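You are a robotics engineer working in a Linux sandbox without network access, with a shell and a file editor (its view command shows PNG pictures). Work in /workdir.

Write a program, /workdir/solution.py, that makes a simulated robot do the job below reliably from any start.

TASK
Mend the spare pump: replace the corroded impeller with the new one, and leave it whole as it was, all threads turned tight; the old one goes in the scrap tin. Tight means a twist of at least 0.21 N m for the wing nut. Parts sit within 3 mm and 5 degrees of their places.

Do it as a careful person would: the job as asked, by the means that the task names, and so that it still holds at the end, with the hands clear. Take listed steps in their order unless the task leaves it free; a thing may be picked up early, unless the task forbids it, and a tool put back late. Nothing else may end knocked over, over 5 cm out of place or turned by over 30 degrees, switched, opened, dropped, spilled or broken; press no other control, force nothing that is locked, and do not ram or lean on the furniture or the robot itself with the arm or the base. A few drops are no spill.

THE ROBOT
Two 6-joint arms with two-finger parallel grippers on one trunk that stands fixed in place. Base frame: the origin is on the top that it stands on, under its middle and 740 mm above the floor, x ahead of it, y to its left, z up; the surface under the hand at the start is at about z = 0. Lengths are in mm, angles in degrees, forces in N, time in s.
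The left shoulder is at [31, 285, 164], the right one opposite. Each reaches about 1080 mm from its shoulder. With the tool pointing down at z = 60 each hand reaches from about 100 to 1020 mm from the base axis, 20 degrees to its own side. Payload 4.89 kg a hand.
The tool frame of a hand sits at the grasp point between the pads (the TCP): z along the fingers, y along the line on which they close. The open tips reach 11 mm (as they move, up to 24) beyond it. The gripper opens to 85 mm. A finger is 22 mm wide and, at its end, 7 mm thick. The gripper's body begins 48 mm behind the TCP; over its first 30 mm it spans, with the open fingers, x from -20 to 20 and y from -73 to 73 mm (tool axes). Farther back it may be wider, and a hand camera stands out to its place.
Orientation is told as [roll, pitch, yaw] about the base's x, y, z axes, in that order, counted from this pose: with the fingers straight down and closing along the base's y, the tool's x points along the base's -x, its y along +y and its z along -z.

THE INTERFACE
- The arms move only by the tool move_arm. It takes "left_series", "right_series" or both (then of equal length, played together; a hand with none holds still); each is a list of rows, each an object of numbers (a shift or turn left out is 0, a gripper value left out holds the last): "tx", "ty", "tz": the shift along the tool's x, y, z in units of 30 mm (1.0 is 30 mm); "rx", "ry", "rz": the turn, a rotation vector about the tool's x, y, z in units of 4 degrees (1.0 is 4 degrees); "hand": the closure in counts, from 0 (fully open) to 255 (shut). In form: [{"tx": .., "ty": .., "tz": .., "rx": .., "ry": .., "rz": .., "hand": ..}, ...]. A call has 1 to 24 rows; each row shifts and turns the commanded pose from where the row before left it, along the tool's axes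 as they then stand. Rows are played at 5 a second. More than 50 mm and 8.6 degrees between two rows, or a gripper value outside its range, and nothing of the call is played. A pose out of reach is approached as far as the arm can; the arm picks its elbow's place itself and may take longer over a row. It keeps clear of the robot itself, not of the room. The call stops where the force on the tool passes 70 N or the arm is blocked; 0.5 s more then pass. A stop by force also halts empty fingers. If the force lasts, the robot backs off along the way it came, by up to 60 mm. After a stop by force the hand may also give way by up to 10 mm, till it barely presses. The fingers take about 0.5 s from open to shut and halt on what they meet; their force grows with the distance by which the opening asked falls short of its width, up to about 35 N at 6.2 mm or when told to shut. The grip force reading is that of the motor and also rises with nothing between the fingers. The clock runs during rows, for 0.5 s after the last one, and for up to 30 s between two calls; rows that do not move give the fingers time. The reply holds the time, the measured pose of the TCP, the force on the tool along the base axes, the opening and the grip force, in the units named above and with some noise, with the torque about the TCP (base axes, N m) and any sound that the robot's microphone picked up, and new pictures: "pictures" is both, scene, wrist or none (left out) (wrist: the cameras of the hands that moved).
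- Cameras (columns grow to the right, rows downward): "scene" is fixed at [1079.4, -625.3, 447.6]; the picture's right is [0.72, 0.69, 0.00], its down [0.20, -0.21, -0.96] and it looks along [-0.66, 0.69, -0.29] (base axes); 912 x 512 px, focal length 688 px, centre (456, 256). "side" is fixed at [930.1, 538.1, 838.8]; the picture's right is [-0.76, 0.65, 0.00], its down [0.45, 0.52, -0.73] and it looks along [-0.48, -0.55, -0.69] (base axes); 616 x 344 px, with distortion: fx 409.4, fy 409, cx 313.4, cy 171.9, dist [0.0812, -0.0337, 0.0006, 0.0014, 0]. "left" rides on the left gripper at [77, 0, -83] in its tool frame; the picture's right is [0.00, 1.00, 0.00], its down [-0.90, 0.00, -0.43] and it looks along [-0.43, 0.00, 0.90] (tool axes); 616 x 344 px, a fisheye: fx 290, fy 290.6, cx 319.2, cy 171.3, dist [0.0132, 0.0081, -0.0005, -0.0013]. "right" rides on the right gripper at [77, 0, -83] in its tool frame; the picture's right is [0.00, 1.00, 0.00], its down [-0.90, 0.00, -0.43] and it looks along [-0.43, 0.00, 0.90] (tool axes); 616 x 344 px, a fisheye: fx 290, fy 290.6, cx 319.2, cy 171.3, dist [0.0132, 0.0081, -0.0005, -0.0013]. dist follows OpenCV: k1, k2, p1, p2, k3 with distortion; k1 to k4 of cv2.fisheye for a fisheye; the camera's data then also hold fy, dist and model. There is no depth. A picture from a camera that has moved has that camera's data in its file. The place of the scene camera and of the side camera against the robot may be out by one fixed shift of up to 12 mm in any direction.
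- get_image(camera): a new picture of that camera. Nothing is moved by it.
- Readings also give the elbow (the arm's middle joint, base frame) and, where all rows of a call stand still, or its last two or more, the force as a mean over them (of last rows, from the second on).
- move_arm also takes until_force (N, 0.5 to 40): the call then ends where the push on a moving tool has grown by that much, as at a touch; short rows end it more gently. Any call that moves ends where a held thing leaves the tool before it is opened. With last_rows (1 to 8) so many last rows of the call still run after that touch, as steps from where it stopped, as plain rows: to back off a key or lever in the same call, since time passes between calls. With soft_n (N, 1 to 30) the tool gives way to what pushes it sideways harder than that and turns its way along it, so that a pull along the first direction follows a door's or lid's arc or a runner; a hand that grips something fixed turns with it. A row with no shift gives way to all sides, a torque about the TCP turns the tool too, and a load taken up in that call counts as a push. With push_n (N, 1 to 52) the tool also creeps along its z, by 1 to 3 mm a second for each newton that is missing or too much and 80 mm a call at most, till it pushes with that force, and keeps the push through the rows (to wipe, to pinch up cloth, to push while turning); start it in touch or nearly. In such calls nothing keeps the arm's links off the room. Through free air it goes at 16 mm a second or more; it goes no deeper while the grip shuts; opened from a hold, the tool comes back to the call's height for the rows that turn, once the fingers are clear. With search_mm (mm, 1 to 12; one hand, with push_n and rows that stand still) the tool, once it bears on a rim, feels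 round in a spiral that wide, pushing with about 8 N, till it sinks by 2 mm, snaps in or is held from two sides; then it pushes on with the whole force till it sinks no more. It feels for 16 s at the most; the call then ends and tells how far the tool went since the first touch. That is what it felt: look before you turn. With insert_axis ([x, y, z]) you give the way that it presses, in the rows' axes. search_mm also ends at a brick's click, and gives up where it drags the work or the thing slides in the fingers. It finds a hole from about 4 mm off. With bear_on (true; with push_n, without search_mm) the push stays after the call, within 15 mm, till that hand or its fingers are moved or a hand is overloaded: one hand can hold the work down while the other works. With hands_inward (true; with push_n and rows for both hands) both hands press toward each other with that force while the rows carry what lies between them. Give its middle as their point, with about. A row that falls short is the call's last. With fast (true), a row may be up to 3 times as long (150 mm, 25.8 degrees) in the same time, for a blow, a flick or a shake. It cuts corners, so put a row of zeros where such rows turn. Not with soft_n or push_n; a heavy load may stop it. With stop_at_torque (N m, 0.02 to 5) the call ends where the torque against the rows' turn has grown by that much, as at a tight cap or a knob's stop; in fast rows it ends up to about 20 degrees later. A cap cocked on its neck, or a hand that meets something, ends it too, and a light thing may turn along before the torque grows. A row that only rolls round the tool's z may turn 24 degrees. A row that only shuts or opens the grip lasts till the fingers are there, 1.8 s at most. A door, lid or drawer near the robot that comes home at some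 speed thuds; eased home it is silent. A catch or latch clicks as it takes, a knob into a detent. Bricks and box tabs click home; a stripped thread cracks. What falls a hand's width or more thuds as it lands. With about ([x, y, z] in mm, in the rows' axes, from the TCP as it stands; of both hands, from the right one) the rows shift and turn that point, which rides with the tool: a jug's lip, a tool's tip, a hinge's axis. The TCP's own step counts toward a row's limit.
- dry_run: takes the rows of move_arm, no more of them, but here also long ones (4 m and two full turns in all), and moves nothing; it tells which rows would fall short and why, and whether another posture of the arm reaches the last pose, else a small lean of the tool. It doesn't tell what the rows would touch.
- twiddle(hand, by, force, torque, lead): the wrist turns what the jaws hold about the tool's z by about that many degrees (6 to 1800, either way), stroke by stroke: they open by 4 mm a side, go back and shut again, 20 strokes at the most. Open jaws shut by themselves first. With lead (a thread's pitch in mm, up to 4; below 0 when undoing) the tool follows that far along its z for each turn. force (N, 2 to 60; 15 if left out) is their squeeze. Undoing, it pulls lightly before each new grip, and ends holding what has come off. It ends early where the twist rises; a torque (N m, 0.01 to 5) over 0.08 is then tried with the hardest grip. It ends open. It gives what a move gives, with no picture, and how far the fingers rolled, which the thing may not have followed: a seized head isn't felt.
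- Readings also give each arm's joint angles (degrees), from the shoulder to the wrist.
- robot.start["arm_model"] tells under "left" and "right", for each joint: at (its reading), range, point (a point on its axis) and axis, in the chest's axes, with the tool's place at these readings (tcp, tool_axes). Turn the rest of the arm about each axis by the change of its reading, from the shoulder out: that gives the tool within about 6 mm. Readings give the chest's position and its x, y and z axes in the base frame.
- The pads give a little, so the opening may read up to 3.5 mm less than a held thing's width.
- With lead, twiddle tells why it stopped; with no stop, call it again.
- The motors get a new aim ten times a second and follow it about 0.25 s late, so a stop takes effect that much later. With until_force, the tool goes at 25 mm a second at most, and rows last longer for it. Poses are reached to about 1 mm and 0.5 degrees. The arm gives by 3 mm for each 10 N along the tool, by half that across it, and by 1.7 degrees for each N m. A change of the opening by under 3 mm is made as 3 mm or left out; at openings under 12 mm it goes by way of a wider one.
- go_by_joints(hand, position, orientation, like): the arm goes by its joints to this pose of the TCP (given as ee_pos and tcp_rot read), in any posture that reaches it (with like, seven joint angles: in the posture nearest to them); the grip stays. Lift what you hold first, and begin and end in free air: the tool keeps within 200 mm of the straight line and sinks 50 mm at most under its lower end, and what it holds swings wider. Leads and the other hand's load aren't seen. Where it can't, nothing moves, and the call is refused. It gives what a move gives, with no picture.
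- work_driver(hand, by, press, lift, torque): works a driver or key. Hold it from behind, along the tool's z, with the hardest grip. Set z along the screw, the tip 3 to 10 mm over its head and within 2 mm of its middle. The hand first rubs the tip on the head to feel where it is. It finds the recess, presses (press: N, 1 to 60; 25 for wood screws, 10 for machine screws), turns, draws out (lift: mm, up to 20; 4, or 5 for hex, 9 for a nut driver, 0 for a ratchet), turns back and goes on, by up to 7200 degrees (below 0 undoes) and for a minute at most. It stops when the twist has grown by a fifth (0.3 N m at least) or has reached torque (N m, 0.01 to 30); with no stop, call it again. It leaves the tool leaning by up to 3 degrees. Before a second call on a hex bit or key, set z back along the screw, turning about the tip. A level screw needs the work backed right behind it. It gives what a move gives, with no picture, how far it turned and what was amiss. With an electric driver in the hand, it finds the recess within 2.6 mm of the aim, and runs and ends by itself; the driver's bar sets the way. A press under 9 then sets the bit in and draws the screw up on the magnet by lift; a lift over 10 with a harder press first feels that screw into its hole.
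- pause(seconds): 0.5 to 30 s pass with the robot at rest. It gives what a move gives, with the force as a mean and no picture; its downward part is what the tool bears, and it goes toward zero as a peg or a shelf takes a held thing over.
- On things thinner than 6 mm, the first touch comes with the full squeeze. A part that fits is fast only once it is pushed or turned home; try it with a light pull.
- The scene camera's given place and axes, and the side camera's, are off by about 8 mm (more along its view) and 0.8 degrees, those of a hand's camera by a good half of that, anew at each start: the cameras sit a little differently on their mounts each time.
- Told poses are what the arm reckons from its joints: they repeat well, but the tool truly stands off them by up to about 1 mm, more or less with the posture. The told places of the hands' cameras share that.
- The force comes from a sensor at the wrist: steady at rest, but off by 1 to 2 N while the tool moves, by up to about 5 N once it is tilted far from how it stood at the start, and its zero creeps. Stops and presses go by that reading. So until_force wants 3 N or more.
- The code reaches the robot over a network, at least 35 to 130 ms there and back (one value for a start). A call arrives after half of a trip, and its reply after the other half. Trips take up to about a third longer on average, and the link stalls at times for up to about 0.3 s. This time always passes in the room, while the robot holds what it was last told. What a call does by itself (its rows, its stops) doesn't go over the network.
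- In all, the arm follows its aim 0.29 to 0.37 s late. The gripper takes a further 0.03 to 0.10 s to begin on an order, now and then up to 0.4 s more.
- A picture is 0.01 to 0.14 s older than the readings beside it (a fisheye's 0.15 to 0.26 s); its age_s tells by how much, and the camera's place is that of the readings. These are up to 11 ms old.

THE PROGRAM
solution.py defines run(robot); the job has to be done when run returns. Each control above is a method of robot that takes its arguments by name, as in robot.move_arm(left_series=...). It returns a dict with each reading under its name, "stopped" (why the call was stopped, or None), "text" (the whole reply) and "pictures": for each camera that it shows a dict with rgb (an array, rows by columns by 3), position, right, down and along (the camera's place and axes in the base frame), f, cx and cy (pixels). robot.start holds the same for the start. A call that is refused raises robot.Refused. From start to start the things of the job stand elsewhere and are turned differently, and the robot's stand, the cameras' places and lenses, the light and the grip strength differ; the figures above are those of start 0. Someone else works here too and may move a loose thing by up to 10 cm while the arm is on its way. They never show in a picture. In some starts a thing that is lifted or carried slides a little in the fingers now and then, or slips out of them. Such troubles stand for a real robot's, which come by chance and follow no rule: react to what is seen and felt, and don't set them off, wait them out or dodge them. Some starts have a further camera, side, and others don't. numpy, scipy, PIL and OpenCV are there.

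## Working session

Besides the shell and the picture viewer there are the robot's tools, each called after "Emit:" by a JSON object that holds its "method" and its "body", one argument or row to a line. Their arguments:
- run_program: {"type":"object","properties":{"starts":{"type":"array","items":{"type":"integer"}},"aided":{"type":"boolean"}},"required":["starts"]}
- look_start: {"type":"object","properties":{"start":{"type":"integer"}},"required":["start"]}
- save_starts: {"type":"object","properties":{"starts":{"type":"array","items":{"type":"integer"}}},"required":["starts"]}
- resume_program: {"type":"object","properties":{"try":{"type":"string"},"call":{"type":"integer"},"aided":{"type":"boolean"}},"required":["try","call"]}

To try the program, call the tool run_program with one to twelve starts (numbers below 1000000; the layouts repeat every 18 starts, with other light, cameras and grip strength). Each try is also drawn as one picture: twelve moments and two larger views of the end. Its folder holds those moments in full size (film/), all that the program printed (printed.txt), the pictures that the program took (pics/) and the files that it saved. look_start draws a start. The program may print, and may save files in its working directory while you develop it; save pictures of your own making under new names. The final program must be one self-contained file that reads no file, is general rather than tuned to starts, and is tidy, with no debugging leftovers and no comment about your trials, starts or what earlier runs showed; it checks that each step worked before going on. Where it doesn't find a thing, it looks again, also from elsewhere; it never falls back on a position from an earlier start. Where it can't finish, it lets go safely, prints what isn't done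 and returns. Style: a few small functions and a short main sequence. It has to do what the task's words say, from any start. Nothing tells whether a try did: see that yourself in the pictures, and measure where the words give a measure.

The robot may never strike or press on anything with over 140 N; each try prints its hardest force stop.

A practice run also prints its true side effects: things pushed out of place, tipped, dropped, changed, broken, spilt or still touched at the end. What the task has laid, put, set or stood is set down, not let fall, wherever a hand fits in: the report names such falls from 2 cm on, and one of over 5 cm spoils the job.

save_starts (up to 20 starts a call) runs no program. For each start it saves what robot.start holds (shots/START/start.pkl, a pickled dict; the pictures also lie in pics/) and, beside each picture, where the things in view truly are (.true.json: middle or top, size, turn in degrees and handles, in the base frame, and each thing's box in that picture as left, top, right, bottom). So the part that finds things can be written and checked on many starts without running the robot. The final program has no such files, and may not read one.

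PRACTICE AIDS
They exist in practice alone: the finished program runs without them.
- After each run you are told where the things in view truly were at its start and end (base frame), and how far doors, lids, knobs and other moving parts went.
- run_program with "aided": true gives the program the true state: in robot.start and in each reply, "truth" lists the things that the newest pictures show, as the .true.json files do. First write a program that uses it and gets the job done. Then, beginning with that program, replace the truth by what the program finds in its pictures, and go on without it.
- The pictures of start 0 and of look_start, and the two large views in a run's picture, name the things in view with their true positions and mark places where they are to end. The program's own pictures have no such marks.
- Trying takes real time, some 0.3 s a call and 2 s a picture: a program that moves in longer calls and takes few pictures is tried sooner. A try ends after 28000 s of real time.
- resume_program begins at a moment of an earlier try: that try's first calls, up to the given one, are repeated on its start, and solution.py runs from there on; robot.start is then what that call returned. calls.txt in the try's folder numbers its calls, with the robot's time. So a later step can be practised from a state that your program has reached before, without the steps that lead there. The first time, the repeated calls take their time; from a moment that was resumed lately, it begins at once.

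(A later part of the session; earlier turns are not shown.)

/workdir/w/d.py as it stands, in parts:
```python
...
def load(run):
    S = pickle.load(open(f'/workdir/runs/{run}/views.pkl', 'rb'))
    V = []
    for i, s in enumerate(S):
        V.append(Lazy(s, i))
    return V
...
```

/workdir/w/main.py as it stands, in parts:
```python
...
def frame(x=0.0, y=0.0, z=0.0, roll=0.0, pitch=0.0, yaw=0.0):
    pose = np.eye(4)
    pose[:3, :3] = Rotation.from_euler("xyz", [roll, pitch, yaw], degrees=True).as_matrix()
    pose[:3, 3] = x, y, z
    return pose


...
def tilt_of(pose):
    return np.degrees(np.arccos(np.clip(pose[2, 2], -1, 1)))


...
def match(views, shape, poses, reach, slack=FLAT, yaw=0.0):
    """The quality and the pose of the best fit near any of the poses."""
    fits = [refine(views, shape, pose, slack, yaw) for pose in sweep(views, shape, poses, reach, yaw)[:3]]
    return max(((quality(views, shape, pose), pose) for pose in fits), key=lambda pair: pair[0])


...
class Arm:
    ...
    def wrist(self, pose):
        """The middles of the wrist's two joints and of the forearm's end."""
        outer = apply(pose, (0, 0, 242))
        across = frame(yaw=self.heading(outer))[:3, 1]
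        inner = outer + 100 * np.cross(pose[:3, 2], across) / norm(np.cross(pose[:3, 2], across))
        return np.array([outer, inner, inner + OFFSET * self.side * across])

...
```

```bash
cd /workdir/w; sed -n 800,1200p main.py
```

```text
            grip = spot @ frame(ahead, 0, fingertip(hold.width) - depth)
            cost = 2 * to_stand * max(righting(part, inv(grip))[0], 30) - 5 * depth
            for yaw, spare in product(yaws, (16, 7)):
                yield cost - 2 * spare, frame(yaw=yaw) @ grip, hold.width, hold.width + spare


def choose_grip(bench, arm, part):
    """The best clear grip, a proper one if can be; after misses chance has a say."""
    luck = np.random.default_rng(part.misses)
    proper, rough = proper_grips(arm, part, bench.pump.pose @ part.home), rough_grips(part, part is not bench.old)
    for part.rough, grips in ((False, proper), (True, rough)):
        grips = [way for way in grips if tilt_of(part.pose @ way[1]) < 66]
        grips.sort(key=lambda way: way[0] + strain(arm, part.pose @ way[1]) + 25 * part.misses * luck.random())
        for _, grip, width, opening in grips:
            if is_clear(bench, arm, part, part.pose @ grip, opening, part.shape.lowest(part.pose)):
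                return grip, width, opening
    raise GiveUp(f"the {part.name} lies where the hand can't take it")


def feel(arm, goal, step, force):
    """Goes to an aim slowly, and comes back if the hand meets something on the way."""
    start = arm.aim
    if arm.go(goal, step=step, until_force=force) and norm(arm.aim[:3] - goal[:3]) > 4:
        arm.go(start)
        raise Mishap("the hand met something on its way")


def approach(bench, arm, part, grip, opening, roll=0.0):
    """Brings the open fingers round the part, with a last look at it on the way."""
    near = arm.aim_at(part.pose @ grip @ frame(z=32), roll)
    if near[2] < PUMP_TOP and bench.by_pump(near):
        travel(bench, arm, [arm.aim, *route(bench, arm, near)][-2], opening)
        feel(arm, near, 20, 12)
    else:
        travel(bench, arm, near, opening)
    if not sight([arm.look()], part, 6, 0) and not part.rough and part.misses < 2:
        raise Mishap(f"the {part.name} is not where it was")
    if len(part.spins) > 2 and tilt_of(grip) < 1:
        grip = frame(yaw=yaw_of(inv(part.pose @ grip) @ pose_of(arm.aim))) @ grip
    arm.go(aim_of(part.pose @ grip @ frame(z=24), arm.aim[5]))
    feel(arm, aim_of(part.pose @ grip, arm.aim[5]), 5, 6)


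def pick(bench, arm, part):
    """Grips the part where it lies and lifts it clear."""
    grip, width, opening = choose_grip(bench, arm, part)
    part.misses += 1
    approach(bench, arm, part, grip, opening)
    arm.go(0)
    part.held = inv(arm.pose) @ part.pose
    part.held[1, 3] -= apply(part.held, part.shape.middle)[1]
    if not min(width, part.width) - 4.5 < arm.width < width + 4.5:  # a rough grip may roll the part
        arm.let_go(opening)
        raise Mishap(f"the jaws did not close on the {part.name}")
    part.misses = 0
    arm.part = part
    arm.go(aim_of(pose_of(arm.aim) @ frame(z=12), arm.aim[5]), step=4)
    arm.go(aim_of(pose_of(arm.aim) @ frame(z=24), arm.aim[5]), step=12)


def free_place(bench, arm, part):
    """A place on the board with room for the part and the hand.

    Places for which the upper arm stays back are preferred, as the leaflet stands in front of it.
    """
    def radius(thing):
        return max(thing.shape.radius, 24)

    grid = lattice(np.arange(-140, 141, 5), np.arange(-150, 151, 5), [0]).reshape(-1, 3)
    places = apply(bench.board.pose, grid)[:, :2]
    stretch = norm(places - arm.base, axis=1)
    advance = arm.side * OFFSET * np.sin(np.radians([arm.heading(place) for place in places])) + stretch / 4
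    spare = [(np.array([140, 150]) - abs(grid[:, :2])).min(1) - 20 - radius(part) / 2.5,
             stretch - 300, norm(places, axis=1) - 250, norm(places - bench.pump.pose[:2, 3], axis=1) - 180,
             *[norm(places - other.pose[:2, 3], axis=1) - radius(other) - radius(part) - 8
               for other in bench.others(part)]]
    return places[np.argmax(15 * np.minimum(np.min(spare, axis=0), 40 * part.rough) - advance)]


def lower(bench, arm, place, level, pitch=0):
    """Lowers the held part onto a level at a place. Tells whether it got there."""
    def pose(yaw):
        turn = frame(pitch=pitch, yaw=yaw)
        x, y, _ = apply(turn @ part.held, part.shape.middle)
        low = min(part.shape.lowest(turn @ part.held), hand_shape(round(arm.width)).lowest(turn))
        return frame(place[0] - x, place[1] - y, level - low) @ turn

    part = arm.part
    poses = [pose(arm.aim[5] + turn) for turn in sorted(range(-180, 180, 15), key=abs)]
    poses.sort(key=lambda way: strain(arm, way) if pitch else 0)
    goal = next((arm.aim_at(way) for way in poses if is_clear(bench, arm, part, way, arm.width + 20, level - 1)), None)
    if goal is None:
        raise GiveUp(f"there is no room to set the {part.name} down")
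    travel(bench, arm, shifted(goal, 38))
    arm.go(shifted(goal, -12), step=4, until_force=3)
    return arm.aim[2] < goal[2] + 7


def lay(bench, arm, part):
    """Stands the held part on the board."""
    if not lower(bench, arm, free_place(bench, arm, part), BOARD_TOP):
        for other in bench.others(part):
            if other is not bench.old and not bench.is_home(other):
                locate(bench, arm, other, 90)
        lower(bench, arm, free_place(bench, arm, part), BOARD_TOP)
    arm.let_go()
    check(bench, arm, part, (*part.pose[:2, 3], BOARD_TOP))
    if tilt_of(part.pose) > 10:
        raise Mishap(f"the {part.name} does not stand upright")


def stand_up(bench, arm, part):
    """Sets a roughly held part on the board as nearly upright as the grip allows."""
    lower(bench, arm, free_place(bench, arm, part), BOARD_TOP, righting(part, part.held)[1])
    arm.let_go()


def scrap(bench, arm, part):
    """Lays the held part in the tin."""
    locate(bench, arm, bench.tin, 150)
    lower(bench, arm, bench.tin.pose[:2, 3], 4)
    arm.let_go()
    check(bench, arm, part, (*part.pose[:2, 3], 4))
    if not bench.in_tin(part.pose):
        raise Mishap(f"the {part.name} is not in the tin")


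# Working on the pump

def has_slid(view, arm, part):
    """Whether the part no longer sits in the fingers as it was taken; a large part shows well enough to be measured."""
    believed, large = arm.pose @ part.held, part.shape.size > 40
    poses = spun(believed, range(-24, 25, 8) if part.shape is NUT else [0])
    score, pose = match([view], part.shape, poses, (8, 0, 5 * large), (3, 0.5, 3 * large, 0, 0, 8), arm.aim[5])
    if score < (FAIR if large else FAIR / 2) or norm(pose[:3, 3] - believed[:3, 3]) > 3:
        return True
    if large:
        part.held = inv(arm.pose) @ pose
    return False


def over_home(bench, arm, part, roll=0.0):
    """Brings the held part over its place on the pump and gives the hand's aim at that place."""
    def goal():
        turns = (0, 180) if part is bench.cover else range(0, 360, 5)
        poses = [pose @ inv(part.held) for pose in spun(bench.pump.pose @ part.home, turns)]
        fair = WRIST if part is bench.cover else 3
        return arm.aim_at(next(pose for pose in poses if abs(wrap(arm.roll_for(pose) - roll)) < fair), roll)

    travel(bench, arm, shifted(goal(), 165 - part.home[2, 3]))
    view = arm.look()
    if has_slid(view, arm, part):
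        refit(bench, arm, part, "slid in the fingers")
    if not sight([arm.past_load(view)], bench.pump, turn=0):
        hunt(bench, arm, bench.pump)
        travel(bench, arm, shifted(goal(), 165 - part.home[2, 3]))
    return goal()


def offers(arm, goal, clear):
    """Lowers the held part till it touches, first at the goal and then round it; yields how far it is short."""
    for radius, angle in [(0, 0)] + [(r, np.radians(a + 20 * r)) for r in (1.3, 2.4) for a in range(0, 360, 60)]:
        aim = goal + (radius * np.cos(angle), radius * np.sin(angle), 0, 0, 0, 0)
        arm.go(shifted(aim, clear))
        arm.go(shifted(aim, -2), step=2.5, until_force=4)
        yield arm.measured()[2] - goal[2]
        arm.go(np.r_[arm.aim[:2], goal[2] + clear, arm.aim[3:]], step=8)


def confirm(bench, arm, part):
    """Lets go of a fitted part and sees that it sits in its place."""
    arm.let_go(part.opening)
    check(bench, arm, part, (bench.pump.pose @ part.home)[:3, 3])
    if not bench.is_home(part):
        raise Mishap(f"the {part.name} does not sit in its place")


def refit(bench, arm, part, why):
    lay(bench, arm, part)
    raise Mishap(f"the {part.name} {why}")


def seat(bench, arm, part):
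    """Lowers the held impeller or cover into its place."""
    goal = over_home(bench, arm, part)
    if not any(short < 2.5 for short in offers(arm, goal, 152 - part.home[2, 3])):
        refit(bench, arm, part, "won't go down")
    confirm(bench, arm, part)


def press_on(bench, arm, part):
    """Pushes the held retainer onto the shaft till it snaps home."""
    on_shaft = any(short < 6 for short in offers(arm, over_home(bench, arm, part), 17))
    for _ in range(16):
        if not on_shaft or arm.push > 30 or "snap" in arm.reply["text"]:
            break
        arm.go(shifted(arm.aim, -1.2))
    if "snap" not in arm.reply["text"]:
        refit(bench, arm, part, "won't snap on")
    arm.go(np.r_[arm.aim[:2], arm.measured()[2], arm.aim[3:]])
    confirm(bench, arm, part)


def thread_holds(arm, rest):
    """Whether a light pull on the held nut meets the thread."""
    for _ in range(5):
        if arm.push - rest > -3.5:
            arm.go(shifted(arm.aim, 1.5))
    return arm.push - rest <= -3.5


def unscrew(bench, arm, nut):
    """Turns the nut off in half turns; after each a light pull tells whether the thread still holds."""
    spin = min(nut.spins, key=lambda s: abs(wrap(arm.roll_for(nut.pose @ frame(yaw=s)) + 90)))
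    roll = wrap(arm.roll_for(nut.pose @ frame(yaw=spin)) + 90) - 90
    spin += np.clip(roll, -WRIST, WRIST - 180) - roll
    approach(bench, arm, nut, frame(z=nut.height, yaw=spin), nut.opening, -90)
    start, rest = arm.aim, arm.push
    for stroke in range(24):
        start = shifted(start, PITCH / 2 * (stroke > 0))
        arm.go(start, 0, shifted(start, turn=180), shifted(start, 4, 180))
        if abs(arm.width - nut.width) > 4:
            break
        if not thread_holds(arm, rest):
            nut.held, nut.threaded, arm.part = frame(z=-nut.height), False, nut
            return
        arm.go(shifted(start, PITCH / 2, 180), nut.opening, shifted(start, PITCH / 2))
    arm.let_go(nut.opening)
    raise GiveUp("a wing nut does not come off")


def snug(arm, rest):
    """Turns on in small steps and tells whether the twist rose to tight."""
    for _ in range(16):
        if arm.read("ft_torque")[2] - rest > TIGHT or arm.aim[5] - arm.heading(arm.aim) < 5 - WRIST:
            break
        arm.go(shifted(arm.aim, turn=-5))
    return arm.read("ft_torque")[2] - rest > TIGHT


def screw_on(bench, arm, nut):
    """Starts the held nut on its stud and turns it down tight."""
    goal = over_home(bench, arm, nut, 90)
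    push, twist = arm.push, arm.read("ft_torque")[2]
    for _ in offers(arm, goal, 14):
        start = arm.aim
        arm.go(shifted(start, -1), shifted(start, -1, -180))
        if thread_holds(arm, push):
            break
    else:
        refit(bench, arm, nut, "won't catch the thread")
    nut.threaded, arm.part = True, None
    for _ in range(24):
        if arm.aim[5] < goal[5] - 170:
            back = np.r_[goal[:5], arm.aim[5] + 180]
            arm.go(nut.opening, shifted(back, turn=-180), back, 0)
        if arm.go(np.r_[goal[:5], goal[5] - 180], stop_at_torque=0.25) and snug(arm, twist):
            print(f"A wing nut is tight at {arm.read('ft_torque')[2] - twist:.2f} N m.")
            nut.held, arm.part = frame(z=-nut.height), nut
            return confirm(bench, arm, nut)
    arm.let_go(nut.opening)
    raise GiveUp("a wing nut does not get tight")


# The job

def move(bench, arm, part, put):
    """Takes a part and puts it somewhere; after a mishap it is sought and taken anew."""
    for attempt in range(12):
        try:
            (hunt if attempt else locate)(bench, arm, part)
            if put is scrap and bench.in_tin(part.pose):
                return
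            (unscrew if part.threaded else pick)(bench, arm, part)
            if put is scrap or not part.rough:
                return put(bench, arm, part)
            stand_up(bench, arm, part)
        except Mishap as mishap:
            print(f"Again: {mishap}.")
    raise GiveUp(f"the {part.name} keeps getting away")


def take_off(bench, arm, part, remains, put=lay):
    locate(bench, arm, bench.pump)
    bench.pump.shape, part.pose = remains, bench.pump.pose @ part.home
    move(bench, arm, part, put)


def survey(bench, left, right):
    views = find_pump(bench, (left, right))
    find_standing(bench, right, views[right] + calibrate(bench, right), bench.tin)
    right.park()
    seen = views[left] + calibrate(bench, left)
    find_standing(bench, left, seen, bench.new, BOARD_TOP)
    find_board(bench, left, seen)
    for part in (*bench.nuts, bench.old):
        part.pose = bench.pump.pose @ part.home


def open_pump(bench, left, _):
    for nut in bench.nuts:
        take_off(bench, left, nut, PUMP_COVERED)
    take_off(bench, left, bench.cover, PUMP_OPEN)
    take_off(bench, left, bench.retainer, PUMP_OPEN)


def scrap_old_impeller(bench, left, right):
    left.park()
    take_off(bench, right, bench.old, PUMP_OPEN, scrap)
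    right.park()


def fit_new_impeller(bench, left, _):
    move(bench, left, bench.new, seat)
    move(bench, left, bench.retainer, press_on)


def close_pump(bench, left, _):
    move(bench, left, bench.cover, seat)
    bench.pump.shape = PUMP_COVERED
    for nut in bench.nuts:
        move(bench, left, nut, screw_on)


def stand_clear(bench, arm):
    """Sets down whatever is still in the hand and parks it."""
    try:
        if arm.part is bench.old:
            lower(bench, arm, bench.tin.pose[:2, 3], 4)
        elif arm.part:
            lower(bench, arm, free_place(bench, arm, arm.part), BOARD_TOP)
        if arm.part:
            arm.let_go()
        arm.park()
    except (Mishap, GiveUp, arm.robot.Refused) as trouble:
        print(f"The {arm.name} hand may not be clear: {trouble}.")


def run(robot):
    bench, left, right = Bench(), Arm(robot, "left"), Arm(robot, "right")
    steps = [survey, open_pump, scrap_old_impeller, fit_new_impeller, close_pump]
    try:
        while steps:
            steps[0](bench, left, right)
            steps.pop(0)
        print("The pump is mended.")
    except (Mishap, GiveUp, robot.Refused) as trouble:
        print(f"Stopped: {trouble}. Not done: {', '.join(step.__name__.replace('_', ' ') for step in steps)}.")
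    for arm in (right, left):
        stand_clear(bench, arm)
```

```bash
cd /workdir; ls runs | tail -20; for s in 1 4 11; do echo "== $s"; cat runs/030_start$s/printed.txt | tail -30; done; cat w/foot.py; cat w/lg.sh; cat w/ed.py
```

```text
028_start16
028_start2
028_start3
028_start8
029_start2001
029_start2002
029_start2003
029_start2004
029_start2005
029_start2006
029_start2007
029_start2008
030_start0
030_start1
030_start11
030_start13
030_start15
030_start2
030_start4
030_start6
== 1
Again: the cover slipped out.
Stopped: the left arm can't get to [589. 152.  61.]. Not done: open pump, scrap old impeller, fit new impeller, close pump.
== 4
Again: the cover slipped out.
Again: the cover slipped out.
Stopped: the left arm can't get to [656. 103.  53.]. Not done: open pump, scrap old impeller, fit new impeller, close pump.
== 11
Again: the cover slipped out.
Again: the cover slipped out.
Stopped: the left arm can't get to [601. 157.  72.]. Not done: open pump, scrap old impeller, fit new impeller, close pump.


# ---- development footer
import pickle as _pk, time as _tm, traceback as _tb
_LOG, _SHOTS, _G = open('log.txt', 'w', buffering=1), [], {'n': 0}
def _log(*a): print(*a, file=_LOG)
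def _f(v, k=1): return ' '.join(f'{x:.{k}f}' for x in np.ravel(v))
def _P(p): return f'[{_f(p[:3,3])} y{yaw_of(p):.1f} t{tilt_of(p):.1f}]'
_names = {id(v): k for k, v in list(globals().items()) if isinstance(v, Shape)}
_DROP = {}
def _stage(kw):
    n = 'left' if 'left_series' in kw else 'right'
    arm = next(a for a in _G['arms'] if a.name == n); rows = kw[n + '_series']
    if not arm.part or arm.part.threaded or not _DROP: _G['due'] = None; return False
    rng = _G.setdefault('rng', np.random.default_rng(int(abs(arm.robot.start['left_ee_pos'][0]) * 1000) + _DROP.get('seed', 0)))
    if _G.get('due') is None:
        done = _G.setdefault('drops', {})
        p = next((v for key, v in _DROP.items() if key in arm.part.name), 0)
        go = rng.random() < p and done.get(arm.part.name, 0) < _DROP.get('most', 2) and not arm.part.rough
        _G['due'] = int(rng.integers(3, 15)) if go else 10 ** 6
        _G['edge'] = go and rng.random() < _DROP.get('edge', 0) and rng.uniform(*{20: (50, 70), 17: (30, 60), 60: (35, 70), 80: (30, 80)}[arm.part.shape.size])
    if _G['edge']:
        if len(kw) > 1: return False
        pose, c = pose_of(arm.aim), _G['bench'].pump.pose[:2, 3]; r0 = norm(pose[:2, 3] - c); prev = pose[:2, 3].copy()
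        for k, r in enumerate(rows):
            g = lambda *n: np.array([r.get(x, 0) for x in n]) * (-1, 1, -1)
            step = frame(*g('tx', 'ty', 'tz') * 30); step[:3, :3] = Rotation.from_rotvec(g('rx', 'ry', 'rz') * 4, degrees=True).as_matrix()
            ra, rb = norm(pose[:2, 3] - c), norm((pose @ step)[:2, 3] - c)
            if (ra - _G['edge']) * (rb - _G['edge']) < 0 and abs(ra - rb) > 8 and k < 18:
                fr = (_G['edge'] - ra) / (rb - ra)
                kw[n + '_series'] = rows[:k] + [{x: v * fr for x, v in r.items()}, {'tx': 0}, {'hand': 255 * (1 - min(arm.width + 20, 85) / 85)}, {'tx': 0}, {'tx': 0}, {'hand': 255}]
                _G['drops'][arm.part.name] = _G['drops'].get(arm.part.name, 0) + 1; _G['due'] = None
                _log('!! STAGED edge', arm.part.name); return True
            pose = pose @ step
        return False
    if len(kw) > 1 or _G['due'] >= len(rows):
        _G['due'] -= len(rows); return False
    k = max(_G['due'], 0); rows = [dict(r) for r in rows[:k + 4]]; rows += [{'tx': 0}] * (k + 4 - len(rows)); rows = [dict(r) for r in rows]
    rows[k]['hand'] = 255 * (1 - min(arm.width + 16, 85) / 85); rows[k + 2]['hand'] = 255
    kw[n + '_series'] = rows[:24]; _G['drops'][arm.part.name] = _G['drops'].get(arm.part.name, 0) + 1; _G['due'] = None
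    _log('!! STAGED', arm.part.name); return True
class _Robot:
    def __init__(s, r): s.r, s.start, s.Refused = r, r.start, r.Refused
    def __getattr__(s, k):
        def call(**kw):
            cutoff = k == 'move_arm' and _stage(kw)
            _G['n'] += 1; r = getattr(s.r, k)(**kw); _G['last'] = r
            if cutoff: r['stopped'] = 'STAGED: the held thing left the tool'
            if k == 'move_arm':
                n = 'left' if 'left_series' in kw else 'right'
                extra = [l for l in r['text'].split('\n') if 'heard' in l]
                _log(f"#{_G['n']} {r['time_s']:.0f}s {n[0]} {len(kw[n+'_series'])} p {_f(r[n+'_ee_pos'])} r {_f(r[n+'_tcp_rot'])} F {_f(r[n+'_contact_force'])} T {r[n+'_ft_torque'][2]} w {r[n+'_gripper_width']}", 'STOP ' + str(r['stopped'])[:70] if r['stopped'] else '', *extra)
            if k == 'dry_run': _log('dry', r['text'][:150])
            return r
        return call
_look = Arm.look
def _look2(self):
    v = _look(self); v.hand = self.pose; v.no = len(_SHOTS); T = _G['last'].get('truth')
    _SHOTS.append(dict(pic=v.picture, hand=v.hand, width=self.width, mount=self.mount, cam=self.name, truth=T, call=_G['n']))
    _log(f"#{_G['n']} LOOK {v.no} {_f(v.hand[:3,3])}", ' | '.join(f"{t['name'].split()[-1]} {_f(t['centre'],0)} y{t['yaw']:.0f} t{t.get('tilt',0):.0f}" for t in T or [] if 'centre' in t and not t['name'].endswith(('board', 'leaflet')) and norm(np.array(t['centre'][:2]) - v.hand[:2, 3]) < (110 if not _G.get('hunt') else 400)))
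    return v
Arm.look = _look2
_match = match
def match(views, shape, *a, **k):
    t = _tm.time(); s, p = _match(views, shape, *a, **k)
    _log(f"   match {_names[id(shape)]} {[v.no for v in views]} q {s:.2f} {_P(p)} {_tm.time()-t:.1f}s"); return s, p
_tumbled = tumbled
def tumbled(views, shape, point):
    t = _tm.time(); p = _tumbled(views, shape, point)
    _log(f"   tumbled {_f(point,0)} -> {_P(p)} q {quality(views, shape, p):.2f} e {evidence(views, shape, p):.1f} {_tm.time()-t:.0f}s"); return p
def _wrap(name):
    fn = globals()[name]
    def w(*a, **k):
        _log(f">> {name}", *[x.name for x in a if isinstance(x, (Thing, Arm))])
        if isinstance(a[0], Bench): _G['bench'] = a[0]
        if name == 'hunt': _G['hunt'] = True; _G.setdefault('hunts', []).append(dict(first=len(_SHOTS), name=a[2].name, no=([a[0].pump, a[0].board, a[0].tin] + a[0].parts).index(a[2]), state=_pk.dumps(_state(a[0]))))
        if name in ('move', 'hunt', 'pick'): _pk.dump(_state(a[0]), open(f"state{_G['n']}.pkl", 'wb'))
        try: return fn(*a, **k)
        except Exception as e: _log(f"<< {name} {type(e).__name__}: {e}"); raise
        finally:
            if name == 'hunt': _G['hunt'] = False; _G['hunts'][-1].update(end=len(_SHOTS), pose=a[2].pose); _log('   hunted', _P(a[2].pose))
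            if name == 'calibrate': _log('   mount', _f(a[1].mount, 2), _P(a[0].pump.pose))
            if name == 'pick' and a[2].held is not None: _log('   held', _P(a[2].held))
    w.__name__ = name; globals()[name] = w
def _state(b):
    return dict(things=[(_names[id(t.shape)], {k: v for k, v in vars(t).items() if k not in ('shape', 'holds')}) for t in [b.pump, b.board, b.tin] + b.parts],
                arms=[dict(aim=a.aim, mount=a.mount, start_heading=a.start_heading, part=b.parts.index(a.part) if a.part else None) for a in _G['arms']])
for _n in 'stand_up calibrate hunt pick lay scrap move seat press_on unscrew screw_on confirm has_slid lower'.split(): _wrap(_n)
_init = Arm.__init__
def _init2(self, *a): _init(self, *a); _G.setdefault('arms', []).append(self)
Arm.__init__ = _init2
_run = run
def run(robot):
    try: (globals().get('_trial') or _run)(_Robot(robot))
    except Exception: _log(_tb.format_exc()); print(_tb.format_exc()[-600:])
    finally:
        import resource; _log('maxrss', resource.getrusage(0).ru_maxrss // 1024, 'cpu', _tm.process_time())
        _pk.dump(_SHOTS, open('views.pkl', 'wb')); _pk.dump(_G.get('hunts', []), open('hunts.pkl', 'wb'))
#!/bin/bash
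# lg.sh run pattern nth count
awk -v p="$2" -v k="$3" '$0 ~ p {n++} n>=k' /workdir/runs/$1/log.txt | sed 's/STOP stopped in row/STOP/; s/(left hand): the//; s/(right hand): the//; s/force on the tool changed.*/F/' | cut -c1-${5:-150} | head -$4
s=open('/workdir/w/main.py').read()
def rep(a,b,n=1):
    global s
    assert s.count(a)==n,(a,s.count(a))
    s=s.replace(a,b)
def cut(a,b,new):
    global s
    assert s.count(a)==1,(a,s.count(a))
    i=s.index(a); j=s.index(b,i); s=s[:i]+new+s[j:]
def done(extra=''):
    open('/workdir/w/main.py','w').write(s)
    open('/workdir/solution.py','w').write(s+open('/workdir/w/foot.py').read()+extra+'\n')
    compile(s,'main','exec')
```

```bash
cd /workdir; for s in 1 4 11; do echo "== $s"; awk '/STAGED/ {n++} n>=1' runs/030_start$s/log.txt | grep -v "^dry\|   match" | cut -c1-210 | tail -62; done
```

```text
== 1
!! STAGED edge cover
#154 336s l 8 p 429.2 83.0 206.0 r -0.2 0.2 33.1 F -0.2 0.2 -0.8 T -0.01 w 0.0 STOP STAGED: the held thing left the tool
<< lower Mishap: the cover slipped out
>> hunt left cover
#155 340s l 12 p 420.3 -24.1 229.3 r 0.0 -0.2 100.6 F -0.7 0.8 -0.4 T -0.01 w 85.1 
#157 LOOK 24 420.3 -24.1 229.3 motor 412 15 71 y123 t0 | impeller 555 225 19 y-7 t0 | cover 489 120 23 y-149 t139 | retainer 413 15 140 y123 t0 | nut 384 231 20 y-48 t0 | nut 384 287 20 y-58 t0 | impeller 413 1
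#158 345s l 15 p 373.3 8.5 229.6 r 0.0 -0.3 10.6 F 0.3 0.2 -0.3 T -0.03 w 85.1 
#160 LOOK 25 373.3 8.5 229.6 motor 412 15 71 y123 t0 | impeller 555 225 19 y-7 t0 | cover 489 120 23 y-149 t139 | retainer 413 15 140 y123 t0 | nut 384 231 20 y-48 t0 | nut 384 287 20 y-58 t0 | impeller 413 15 
#161 350s l 15 p 405.8 55.2 230.3 r 0.0 0.0 -79.5 F -0.2 0.2 -0.7 T -0.03 w 85.1 
#163 LOOK 26 405.9 55.3 230.3 motor 412 15 71 y123 t0 | impeller 555 225 19 y-7 t0 | cover 489 120 23 y-149 t139 | retainer 413 15 140 y123 t0 | nut 384 231 20 y-48 t0 | nut 384 287 20 y-58 t0 | impeller 413 15
#164 355s l 15 p 453.4 23.0 229.9 r 0.0 -0.1 -169.4 F -0.5 0.8 -0.8 T 0.0 w 85.1 
#166 LOOK 27 453.4 23.0 229.9 motor 412 15 71 y123 t0 | impeller 555 225 19 y-7 t0 | cover 489 120 23 y-149 t139 | retainer 413 15 140 y123 t0 | nut 384 231 20 y-48 t0 | nut 384 287 20 y-58 t0 | impeller 413 15
   tumbled 490 106 32 -> [494.0 110.9 34.6 y17.0 t139.1] q 1.08 e 16.7 13s
   hunted [493.8 110.8 35.6 y-162.9 t139.1]
>> pick left cover
#168 372s l 24 p 561.1 124.7 229.8 r 0.1 0.0 9.4 F -0.4 0.2 -0.1 T -0.01 w 85.1 
#169 377s l 15 p 590.3 150.8 103.6 r 39.0 30.6 67.0 F -1.0 1.7 -1.1 T 0.15 w 37.3 STOP stopped in row 15 (left hand): the arm was blocked (upper arm on somet
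#171 380s l 3 p 589.3 148.7 95.6 r 43.9 33.3 69.3 F -1.2 1.4 -0.5 T 0.12 w 37.3 STOP stopped in row 3 (left hand): the arm was blocked (upper arm on someth
<< pick GiveUp: the left arm can't get to [589. 152.  61.]
   held [-0.1 -0.0 -35.8 y89.9 t0.1]
<< move GiveUp: the left arm can't get to [589. 152.  61.]
#173 382s r 2 p 338.2 -283.8 580.0 r -0.2 0.0 0.6 F 0.0 0.6 -0.3 T -0.01 w 85.1 
#174 385s l 24 p 589.2 148.2 361.8 r 42.6 32.7 68.5 F -1.2 1.7 -1.0 T 0.16 w 37.3 STOP stopped in row 9 (left hand): the arm was blocked (upper arm on someth
maxrss 435 cpu 33.119398169
== 4
#165 379s l 24 p 542.5 -46.0 229.8 r 0.1 -0.1 13.4 F -0.5 0.4 0.2 T -0.02 w 85.3 
#166 383s l 17 p 536.9 -60.9 229.7 r -0.1 -0.2 131.6 F -0.6 0.1 0.2 T -0.01 w 85.3 
#168 LOOK 28 536.9 -60.9 229.8 motor 511 -31 71 y57 t0 | impeller 509 189 19 y40 t0 | cover 425 186 32 y-60 t139 | retainer 511 -32 140 y57 t0 | nut 370 182 20 y-86 t0 | nut 393 232 20 y-143 t0 | impeller 511 -
#169 388s l 15 p 481.2 -58.4 229.7 r -0.2 0.1 41.9 F -0.4 0.3 0.2 T -0.02 w 85.3 
#171 LOOK 29 481.2 -58.4 229.7 motor 511 -31 71 y57 t0 | impeller 509 189 19 y40 t0 | cover 425 186 32 y-60 t139 | retainer 511 -32 140 y57 t0 | nut 370 182 20 y-86 t0 | nut 393 232 20 y-143 t0 | impeller 511 -
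#172 393s l 15 p 483.8 -1.6 229.7 r -0.1 -0.1 -47.9 F -0.5 0.0 0.2 T -0.04 w 85.3 
#174 LOOK 30 483.9 -1.7 229.7 motor 511 -31 71 y57 t0 | impeller 509 189 19 y40 t0 | cover 425 186 32 y-60 t139 | retainer 511 -32 140 y57 t0 | nut 370 182 20 y-86 t0 | nut 393 232 20 y-143 t0 | impeller 511 -3
#175 397s l 15 p 540.6 -4.4 229.8 r -0.2 0.0 -137.9 F -0.7 0.3 0.1 T -0.02 w 85.3 
#177 LOOK 31 540.6 -4.4 229.8 motor 511 -31 71 y57 t0 | impeller 509 189 19 y40 t0 | cover 425 186 32 y-60 t139 | retainer 511 -32 140 y57 t0 | nut 370 182 20 y-86 t0 | nut 393 232 20 y-143 t0 | impeller 511 -3
   tumbled 441 -48 8 -> [441.4 -40.2 -0.4 y90.6 t52.5] q 0.26 e -0.0 12s
   tumbled 507 32 122 -> [501.3 50.2 113.1 y-172.3 t129.4] q 0.22 e -9.7 44s
   tumbled 454 -35 122 -> [413.9 -26.9 132.8 y149.4 t131.7] q 0.30 e -6.3 27s
   tumbled 574 -8 8 -> [558.7 -32.3 -20.6 y-95.0 t40.8] q 0.37 e -0.0 13s
   tumbled 521 -115 8 -> [529.6 -156.4 0.4 y-120.3 t39.3] q 0.22 e -0.0 28s
#178 434s l 24 p 525.7 -50.0 330.0 r 0.2 0.0 30.2 F -0.4 0.1 0.2 T -0.02 w 85.3 
#179 437s l 11 p 518.9 -70.3 330.0 r -0.2 -0.2 101.9 F -0.5 0.3 0.2 T -0.02 w 85.3 
#181 LOOK 32 518.9 -70.3 330.0 motor 511 -31 71 y57 t0 | impeller 509 189 19 y40 t0 | cover 425 186 32 y-60 t139 | retainer 511 -32 140 y57 t0 | nut 370 182 20 y-86 t0 | nut 393 232 20 y-143 t0 | impeller 511 -
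#182 442s l 15 p 472.3 -39.7 330.0 r -0.3 0.1 12.1 F 0.1 0.4 0.4 T -0.01 w 85.3 
#184 LOOK 33 472.3 -39.7 330.0 motor 511 -31 71 y57 t0 | impeller 509 189 19 y40 t0 | cover 425 186 32 y-60 t139 | retainer 511 -32 140 y57 t0 | nut 370 182 20 y-86 t0 | nut 393 232 20 y-143 t0 | impeller 511 -
#185 446s l 15 p 502.5 7.6 330.0 r 0.0 -0.1 -78.1 F -0.6 0.0 0.2 T -0.02 w 85.3 
#187 LOOK 34 502.4 7.5 330.0 motor 511 -31 71 y57 t0 | impeller 509 189 19 y40 t0 | cover 425 186 32 y-60 t139 | retainer 511 -32 140 y57 t0 | nut 370 182 20 y-86 t0 | nut 393 232 20 y-143 t0 | impeller 511 -32
#188 451s l 15 p 550.2 -23.4 330.2 r -0.1 -0.2 -168.1 F -0.6 0.0 0.0 T -0.03 w 85.3 
#190 LOOK 35 550.2 -23.3 330.2 motor 511 -31 71 y57 t0 | impeller 509 189 19 y40 t0 | cover 425 186 32 y-60 t139 | retainer 511 -32 140 y57 t0 | nut 370 182 20 y-86 t0 | nut 393 232 20 y-143 t0 | impeller 511 -
   tumbled 417 182 32 -> [414.8 182.1 44.4 y107.2 t138.7] q 1.10 e 21.7 16s
   hunted [414.8 182.0 44.6 y107.2 t138.7]
>> pick left cover
#194 475s l 19 p 431.4 96.3 329.9 r 0.0 -0.3 -47.1 F -0.4 0.0 -0.1 T -0.02 w 36.8 
#195 485s l 13 p 432.4 96.0 84.9 r 43.5 17.4 -39.8 F 0.3 0.1 -1.8 T -0.01 w 36.8 
#197 LOOK 36 432.3 96.0 84.8 cover 425 186 32 y-60 t139 | nut 370 182 20 y-86 t0
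#198 487s l 1 p 433.2 100.8 79.4 r 43.4 17.4 -40.3 F -0.2 0.0 -1.9 T -0.06 w 36.8 
#199 489s l 5 p 440.1 117.2 61.9 r 43.4 17.4 -40.3 F 0.2 -0.6 -1.7 T 0.01 w 36.8 
#200 490s l 1 p 440.1 117.2 62.0 r 43.4 17.4 -40.3 F 0.3 -0.9 -1.5 T 0.0 w 20.9 
#201 492s l 4 p 436.5 109.8 70.3 r 43.3 17.3 -40.4 F 0.1 0.1 -3.4 T -0.05 w 20.9 
#202 493s l 3 p 429.7 93.1 86.8 r 43.1 17.6 -40.4 F -0.1 0.2 -3.5 T -0.05 w 20.9 
   held [-52.8 0.0 -47.5 y-0.5 t150.3]
>> stand_up left cover
>> lower left
#204 495s l 21 p 451.3 132.2 311.6 r -0.2 -0.1 -42.2 F 0.2 -0.8 -0.2 T -0.02 w 0.0 STOP stopped in row 8 (left hand): the held thing left the tool; the comman heard: thud
<< lower Mishap: the cover slipped out
<< stand_up Mishap: the cover slipped out
>> hunt left cover
#205 501s l 24 p 405.0 90.2 239.5 r 0.0 -0.1 111.3 F -0.5 0.4 0.7 T 0.0 w 85.3 
#206 502s l 3 p 404.7 90.4 130.4 r 0.0 -0.1 111.3 F -0.3 -0.2 0.3 T -0.01 w 85.3 
#208 LOOK 37 404.7 90.4 130.1 motor 511 -31 71 y57 t0 | impeller 509 189 19 y40 t0 | cover 553 87 16 y-171 t180 | nut 370 182 20 y-86 t0 | nut 394 229 20 y-144 t0 | impeller 511 -32 122 y57 t0
#209 508s l 17 p 353.2 113.4 130.0 r 0.1 0.1 21.2 F -0.4 -0.1 0.1 T -0.01 w 85.3 
#211 LOOK 38 352.9 113.5 130.3 motor 511 -31 71 y57 t0 | impeller 509 189 19 y40 t0 | cover 553 87 16 y-171 t180 | retainer 511 -32 140 y57 t0 | nut 370 182 20 y-86 t0 | nut 394 229 20 y-144 t0 | impeller 511 -
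#212 512s l 15 p 375.9 166.0 129.9 r 0.0 -0.1 -68.7 F -0.6 0.0 0.2 T -0.01 w 85.3 
#214 LOOK 39 375.9 166.0 129.8 motor 511 -31 71 y57 t0 | impeller 509 189 19 y40 t0 | cover 553 87 16 y-171 t180 | nut 370 182 20 y-86 t0 | nut 394 229 20 y-144 t0 | mould -10 230 34 y-102 t0
#215 517s l 15 p 428.5 142.5 130.4 r 0.1 0.0 -158.8 F -0.4 0.1 -0.1 T -0.01 w 85.3 
#217 LOOK 40 428.4 142.5 130.4 motor 511 -31 71 y57 t0 | impeller 509 189 19 y40 t0 | cover 553 87 16 y-171 t180 | retainer 511 -32 140 y57 t0 | nut 370 182 20 y-86 t0 | nut 394 229 20 y-144 t0 | impeller 511 -
   tumbled 534 85 32 -> [552.5 87.1 31.9 y-127.2 t179.6] q 1.07 e 16.3 9s
   hunted [552.4 87.1 32.1 y-127.2 t179.6]
>> pick left cover
#219 533s l 24 p 655.7 102.9 193.9 r 0.0 0.3 8.5 F -0.7 0.4 0.0 T 0.0 w 37.7 
#220 535s l 8 p 655.7 102.3 111.7 r -0.5 36.3 8.2 F -0.6 -0.1 1.1 T -0.04 w 37.7 STOP stopped in row 7 (left hand): the arm was blocked (upper arm on someth
#222 538s l 4 p 656.2 101.3 110.7 r -0.8 38.4 8.0 F -1.0 -0.4 1.3 T -0.06 w 37.7 STOP stopped in row 3 (left hand): the arm was blocked (upper arm on someth
<< pick GiveUp: the left arm can't get to [656. 103.  53.]
   held [-52.8 0.0 -47.5 y-0.5 t150.3]
<< move GiveUp: the left arm can't get to [656. 103.  53.]
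#224 540s r 2 p 339.8 -287.1 580.6 r -0.2 0.0 -0.3 F -0.2 -0.5 -0.3 T 0.0 w 85.3 
#225 542s l 18 p 657.4 100.6 302.9 r -1.1 37.5 7.9 F -1.0 0.1 1.3 T -0.01 w 37.7 STOP stopped in row 7 (left hand): the arm was blocked (upper arm on someth
maxrss 399 cpu 199.700731401
== 11
!! STAGED cover
#172 386s l 8 p 599.4 146.8 144.9 r 0.1 -0.1 -51.3 F 0.0 0.0 0.4 T 0.01 w 0.0 STOP STAGED: the held thing left the tool
<< lower Mishap: the cover slipped out
>> hunt left cover
#173 391s l 24 p 562.7 67.5 229.5 r 0.0 -0.3 115.5 F 0.5 0.6 -0.2 T 0.0 w 0.0 
#174 393s l 2 p 562.3 67.9 230.0 r 0.0 -0.1 115.5 F 0.3 -0.1 0.2 T 0.01 w 85.3 
#176 LOOK 29 562.4 68.0 230.0 motor 455 34 71 y39 t0 | impeller 544 311 19 y18 t0 | cover 696 110 32 y168 t139 | retainer 455 34 140 y39 t0 | nut 478 253 20 y-156 t0 | nut 517 207 20 y-147 t0 | impeller 455 34 
#177 398s l 15 p 508.5 86.4 230.7 r 0.0 -0.1 25.3 F 0.1 0.1 -0.3 T 0.01 w 85.3 
#179 LOOK 30 508.5 86.4 230.7 motor 455 34 71 y39 t0 | impeller 544 311 19 y18 t0 | cover 696 110 32 y168 t139 | retainer 455 34 140 y39 t0 | nut 478 253 20 y-156 t0 | nut 517 207 20 y-147 t0 | impeller 455 34 
#180 402s l 15 p 528.0 140.1 229.9 r -0.3 0.0 -64.6 F 0.0 -0.6 0.0 T 0.01 w 85.3 
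#182 LOOK 31 528.0 140.1 229.9 motor 455 34 71 y39 t0 | impeller 544 311 19 y18 t0 | cover 696 110 32 y168 t139 | retainer 455 34 140 y39 t0 | nut 478 253 20 y-156 t0 | nut 517 207 20 y-147 t0 | impeller 455 34
#183 407s l 15 p 580.8 121.6 229.6 r -0.1 0.0 -154.9 F -0.1 0.5 0.0 T 0.0 w 85.3 
#185 LOOK 32 580.7 121.6 229.6 motor 455 34 71 y39 t0 | impeller 544 311 19 y18 t0 | cover 696 110 32 y168 t139 | retainer 455 34 140 y39 t0 | nut 478 253 20 y-156 t0 | nut 517 207 20 y-147 t0 | impeller 455 34
   tumbled 688 127 32 -> [699.8 119.3 43.3 y-23.5 t138.9] q 1.05 e 16.5 26s
   hunted [699.3 119.0 44.6 y-23.7 t138.9]
>> pick left cover
#187 425s l 12 p 602.4 157.1 88.6 r 49.7 36.0 -149.2 F -2.1 0.2 -0.1 T 0.17 w 36.8 STOP stopped in row 12 (left hand): the arm was blocked (upper arm on somet
#189 428s l 2 p 604.2 155.7 89.2 r 51.4 37.0 -148.5 F -2.7 0.5 -1.6 T 0.13 w 36.8 STOP stopped in row 2 (left hand): the arm was blocked (upper arm on someth
<< pick GiveUp: the left arm can't get to [601. 157.  72.]
   held [-0.2 0.1 -36.4 y90.1 t0.2]
<< move GiveUp: the left arm can't get to [601. 157.  72.]
#191 430s r 2 p 337.6 -282.1 581.0 r 0.0 0.2 0.7 F -0.1 0.2 0.0 T 0.0 w 85.3 
#192 435s l 24 p 422.4 194.2 498.8 r 17.8 -17.5 -79.5 F 0.0 -0.2 -0.4 T 0.03 w 36.8 
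#193 438s l 11 p 297.1 221.0 580.0 r 0.2 -0.1 -14.6 F 0.6 -0.2 0.1 T 0.02 w 36.8 
maxrss 421 cpu 59.838853046
```

```bash
cd /workdir; ls shots | head -50 | tr '\n' ' '; echo; python3 - <<'E'
import json,glob
for s in range(18):
    got={}
    for f in glob.glob(f'shots/{s}/pics/*.true.json'):
        d=json.load(open(f))
        T=d if isinstance(d,list) else d.get('things') or d.get('truth')
        for t in T:
            got.setdefault(t['name'],t)
    if s==0:
        for k,v in got.items(): print(k,{a:b for a,b in v.items() if a not in('box',)})
    L=[v for k,v in got.items() if 'leaflet' in k]
    P=[v for k,v in got.items() if k.endswith('motor')]
    B=[v for k,v in got.items() if k.endswith('board')]
    N=[v for k,v in got.items() if k.endswith('tin')]
    f=lambda v:[ (x.get('centre') or x.get('top'), round(x['yaw'])) for x in v]
    print(s,'L',f(L),L and L[0].get('size'),'P',f(P),'B',f(B),'T',f(N))
E
```

```text
0 1 10 1001 1002 11 12 13 14 15 16 17 18 19 2 29 3 35 4 5 6 7 8 9 
pump motor {'name': 'pump motor', 'centre': [492.0, 8.0, 71.0], 'size': [150.0, 151.0, 142.0], 'yaw': 50.0, 'tilt': 0, 'foot_top_z': [0.0, 142.0]}
new impeller {'name': 'new impeller', 'centre': [387.0, 359.0, 19.0], 'size': [66.0, 66.0, 20.0], 'yaw': 80.0, 'tilt': 0, 'foot_top_z': [9.0, 29.0]}
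pump cover {'name': 'pump cover', 'centre': [493.0, 7.0, 138.0], 'size': [141.0, 94.0, 32.0], 'yaw': 50.0, 'tilt': 0, 'foot_top_z': [122.0, 154.0]}
wing nut {'name': 'wing nut', 'centre': [531.0, 53.0, 139.0], 'size': [33.0, 17.0, 22.0], 'yaw': 50.0, 'tilt': 0, 'foot_top_z': [128.0, 150.0]}
spare scrap {'name': 'spare scrap', 'top': [437.0, -239.0, 4.0], 'size': [144.0, 144.0], 'yaw': 106.0}
pump board {'name': 'pump board', 'centre': [461.0, 365.0, 5.0], 'size': [280.0, 300.0, 9.0], 'yaw': 91.0, 'tilt': 0, 'foot_top_z': [0.0, 9.0]}
scrap tin {'name': 'scrap tin', 'centre': [437.0, -239.0, 16.0], 'size': [150.0, 150.0, 32.0], 'yaw': 106.0, 'tilt': 0, 'foot_top_z': [0.0, 32.0]}
0 L [] [] P [([492.0, 8.0, 71.0], 50)] B [([461.0, 365.0, 5.0], 91)] T [([437.0, -239.0, 16.0], 106)]
1 L [([181.0, 115.0, 133.0], 92)] [420.0, 193.0, 265.0] P [([412.0, 15.0, 71.0], 123)] B [([503.0, 343.0, 5.0], 90)] T [([497.0, -213.0, 16.0], 101)]
2 L [] [] P [([546.0, 64.0, 71.0], 117)] B [([537.0, 371.0, 5.0], 89)] T [([544.0, -163.0, 16.0], 93)]
3 L [([223.0, -25.0, 133.0], 99)] [420.0, 193.0, 265.0] P [([483.0, -62.0, 71.0], 45)] B [([554.0, 270.0, 5.0], 90)] T [([558.0, -276.0, 16.0], 75)]
4 L [] [] P [([511.0, -32.0, 71.0], 57)] B [([522.0, 269.0, 5.0], 83)] T [([564.0, -277.0, 16.0], 108)]
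5 L [] [] P [([415.0, 23.0, 71.0], 79)] B [([464.0, 320.0, 5.0], 94)] T [([484.0, -213.0, 16.0], 83)]
6 L [([210.0, -92.0, 133.0], 85)] [420.0, 193.0, 265.0] P [([558.0, -17.0, 71.0], 109)] B [([532.0, 319.0, 5.0], 96)] T [([483.0, -210.0, 16.0], 86)]
7 L [([207.0, -5.0, 133.0], 86)] [420.0, 193.0, 265.0] P [([481.0, -18.0, 71.0], 81)] B [] T [([459.0, -238.0, 16.0], 76)]
8 L [([214.0, -81.0, 133.0], 79)] [420.0, 193.0, 265.0] P [([503.0, -26.0, 71.0], 70)] B [([540.0, 305.0, 5.0], 85)] T [([564.0, -235.0, 16.0], 95)]
9 L [([227.0, 14.0, 133.0], 92)] [420.0, 193.0, 265.0] P [([467.0, -22.0, 71.0], 129)] B [([522.0, 258.0, 5.0], 88)] T [([505.0, -282.0, 16.0], 108)]
10 L [([269.0, -10.0, 133.0], 94)] [420.0, 193.0, 265.0] P [([522.0, -44.0, 71.0], 115)] B [([577.0, 233.0, 5.0], 97)] T [([555.0, -245.0, 16.0], 87)]
11 L [([268.0, 314.0, 133.0], 41)] [420.0, 193.0, 265.0] P [([455.0, 34.0, 71.0], 39)] B [([626.0, 248.0, 5.0], 40)] T []
12 L [] [] P [([526.0, -95.0, 71.0], 81)] B [([528.0, 199.0, 5.0], 101)] T [([485.0, -326.0, 16.0], 84)]
13 L [([268.0, 23.0, 133.0], 79)] [420.0, 193.0, 265.0] P [([526.0, -82.0, 71.0], 77)] B [] T [([610.0, -326.0, 16.0], 110)]
14 L [] [] P [([549.0, -7.0, 71.0], 142)] B [([522.0, 292.0, 5.0], 93)] T [([490.0, -240.0, 16.0], 54)]
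15 L [([214.0, 87.0, 133.0], 97)] [420.0, 193.0, 265.0] P [([586.0, -40.0, 71.0], 128)] B [([524.0, 293.0, 5.0], 81)] T [([500.0, -289.0, 16.0], 71)]
16 L [([207.0, 35.0, 133.0], 93)] [420.0, 193.0, 265.0] P [([457.0, -47.0, 71.0], 83)] B [([529.0, 241.0, 5.0], 99)] T [([463.0, -250.0, 16.0], 55)]
17 L [([163.0, -219.0, 133.0], 134)] [420.0, 193.0, 265.0] P [([424.0, 37.0, 71.0], 103)] B [] T [([581.0, -169.0, 16.0], 169)]
```

```bash
cd /workdir/w; cat > el.py <<'E'
import sys,glob,re,numpy as np
from main import *
class A(Arm):
    def __init__(s,n): s.name=n; s.side=1 if n=='left' else -1; s.base=np.array([60,420.*s.side])
arms={'l':A('left'),'r':A('right')}
def elev(arm,pose):
    end=arm.wrist(pose)[2]; r=norm(end[:2]-arm.base); h=end[2]-164; d=np.hypot(r,h)
    return np.degrees(np.arctan2(h,r)+np.arccos(np.clip((425**2+d*d-392**2)/(2*425*d),-1,1))), np.degrees(np.arctan2(*(end[:2]-arm.base)[::-1]))
if __name__=='__main__':
  for run in sorted(glob.glob('../runs/'+sys.argv[1])):
    lo={'l':(99,),'r':(99,)}; out=[]
    for l in open(run+'/log.txt'):
        m=re.match(r'#(\d+) \S+ ([lr]) \d+ p (\S+) (\S+) (\S+) r (\S+) (\S+) (\S+)',l)
        if not m: continue
        v=list(map(float,m.groups()[2:])); p=frame(*v); e,h=elev(arms[m[2]],p)
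        if 'upper arm' in l: out.append(f'   BLOCK #{m[1]} el {e:.0f} hd {h:.0f} {v}')
        elif tilt_of(p)<3: lo[m[2]]=min(lo[m[2]],(round(e,1),round(h),m[1],v[:3]))
    print(run[8:],lo,*out,sep='\n' if out else ' ')
E
python3 el.py '030_*'; python3 el.py '029_*'
```

```text
030_start0 {'l': (np.float64(67.8), -36, '37', [511.0, -65.1, 260.2]), 'r': (np.float64(67.4), 36, '12', [512.4, 69.5, 280.0])}
030_start1
{'l': (np.float64(72.1), -37, '102', [446.0, -34.8, 154.1]), 'r': (np.float64(73.7), 42, '12', [422.8, 84.6, 280.5])}
   BLOCK #169 el 46 hd -9 [590.3, 150.8, 103.6, 39.0, 30.6, 67.0]
   BLOCK #171 el 42 hd -8 [589.3, 148.7, 95.6, 43.9, 33.3, 69.3]
   BLOCK #174 el 42 hd -9 [589.2, 148.2, 361.8, 42.6, 32.7, 68.5]
030_start11
{'l': (np.float64(70.7), -14, '172', [599.4, 146.8, 144.9]), 'r': (np.float64(70.2), 41, '12', [455.6, 92.9, 280.7])}
   BLOCK #187 el 56 hd -3 [602.4, 157.1, 88.6, 49.7, 36.0, -149.2]
   BLOCK #189 el 55 hd -3 [604.2, 155.7, 89.2, 51.4, 37.0, -148.5]
030_start13 {'l': (np.float64(54.5), -40, '37', [538.0, -158.5, 259.9]), 'r': (np.float64(67.2), -4, '220', [609.0, -325.2, 35.2])}
030_start15 {'l': (np.float64(50.6), -32, '95', [635.0, -94.6, 209.5]), 'r': (np.float64(59.8), 29, '12', [614.3, 34.1, 279.4])}
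030_start2
{'l': (np.float64(64.7), -27, '496', [573.1, 11.7, 153.8]), 'r': (np.float64(55.8), 37, '12', [561.6, 128.1, 280.2])}
   BLOCK #264 el 46 hd -12 [643.8, 168.6, 126.8, 0.0, 33.9, -15.2]
   BLOCK #281 el 47 hd 4 [633.2, 204.5, 69.2, 0.1, 51.9, 44.2]
   BLOCK #298 el 43 hd 1 [637.9, 198.9, 67.7, -0.5, 52.1, 33.2]
   BLOCK #314 el 37 hd -16 [634.7, 161.1, 99.1, -0.1, 46.1, -29.6]
030_start4
{'l': (np.float64(63.2), -38, '37', [519.4, -100.8, 260.1]), 'r': (np.float64(69.9), 32, '12', [528.5, 29.6, 280.1])}
   BLOCK #220 el 42 hd -12 [655.7, 102.3, 111.7, -0.5, 36.3, 8.2]
   BLOCK #222 el 40 hd -12 [656.2, 101.3, 110.7, -0.8, 38.4, 8.0]
   BLOCK #225 el 38 hd -12 [657.4, 100.6, 302.9, -1.1, 37.5, 7.9]
030_start6 {'l': (np.float64(56.8), -33, '94', [589.5, -81.5, 209.2]), 'r': (np.float64(61.9), 31, '12', [585.6, 47.6, 280.4])}Traceback (most recent call last):
  File "/workdir/w/el.py", line 12, in <module>
    for l in open(run+'/log.txt'):
             ~~~~^^^^^^^^^^^^^^^^
FileNotFoundError: [Errno 2] No such file or directory: '../runs/029_start2001/log.txt'
```

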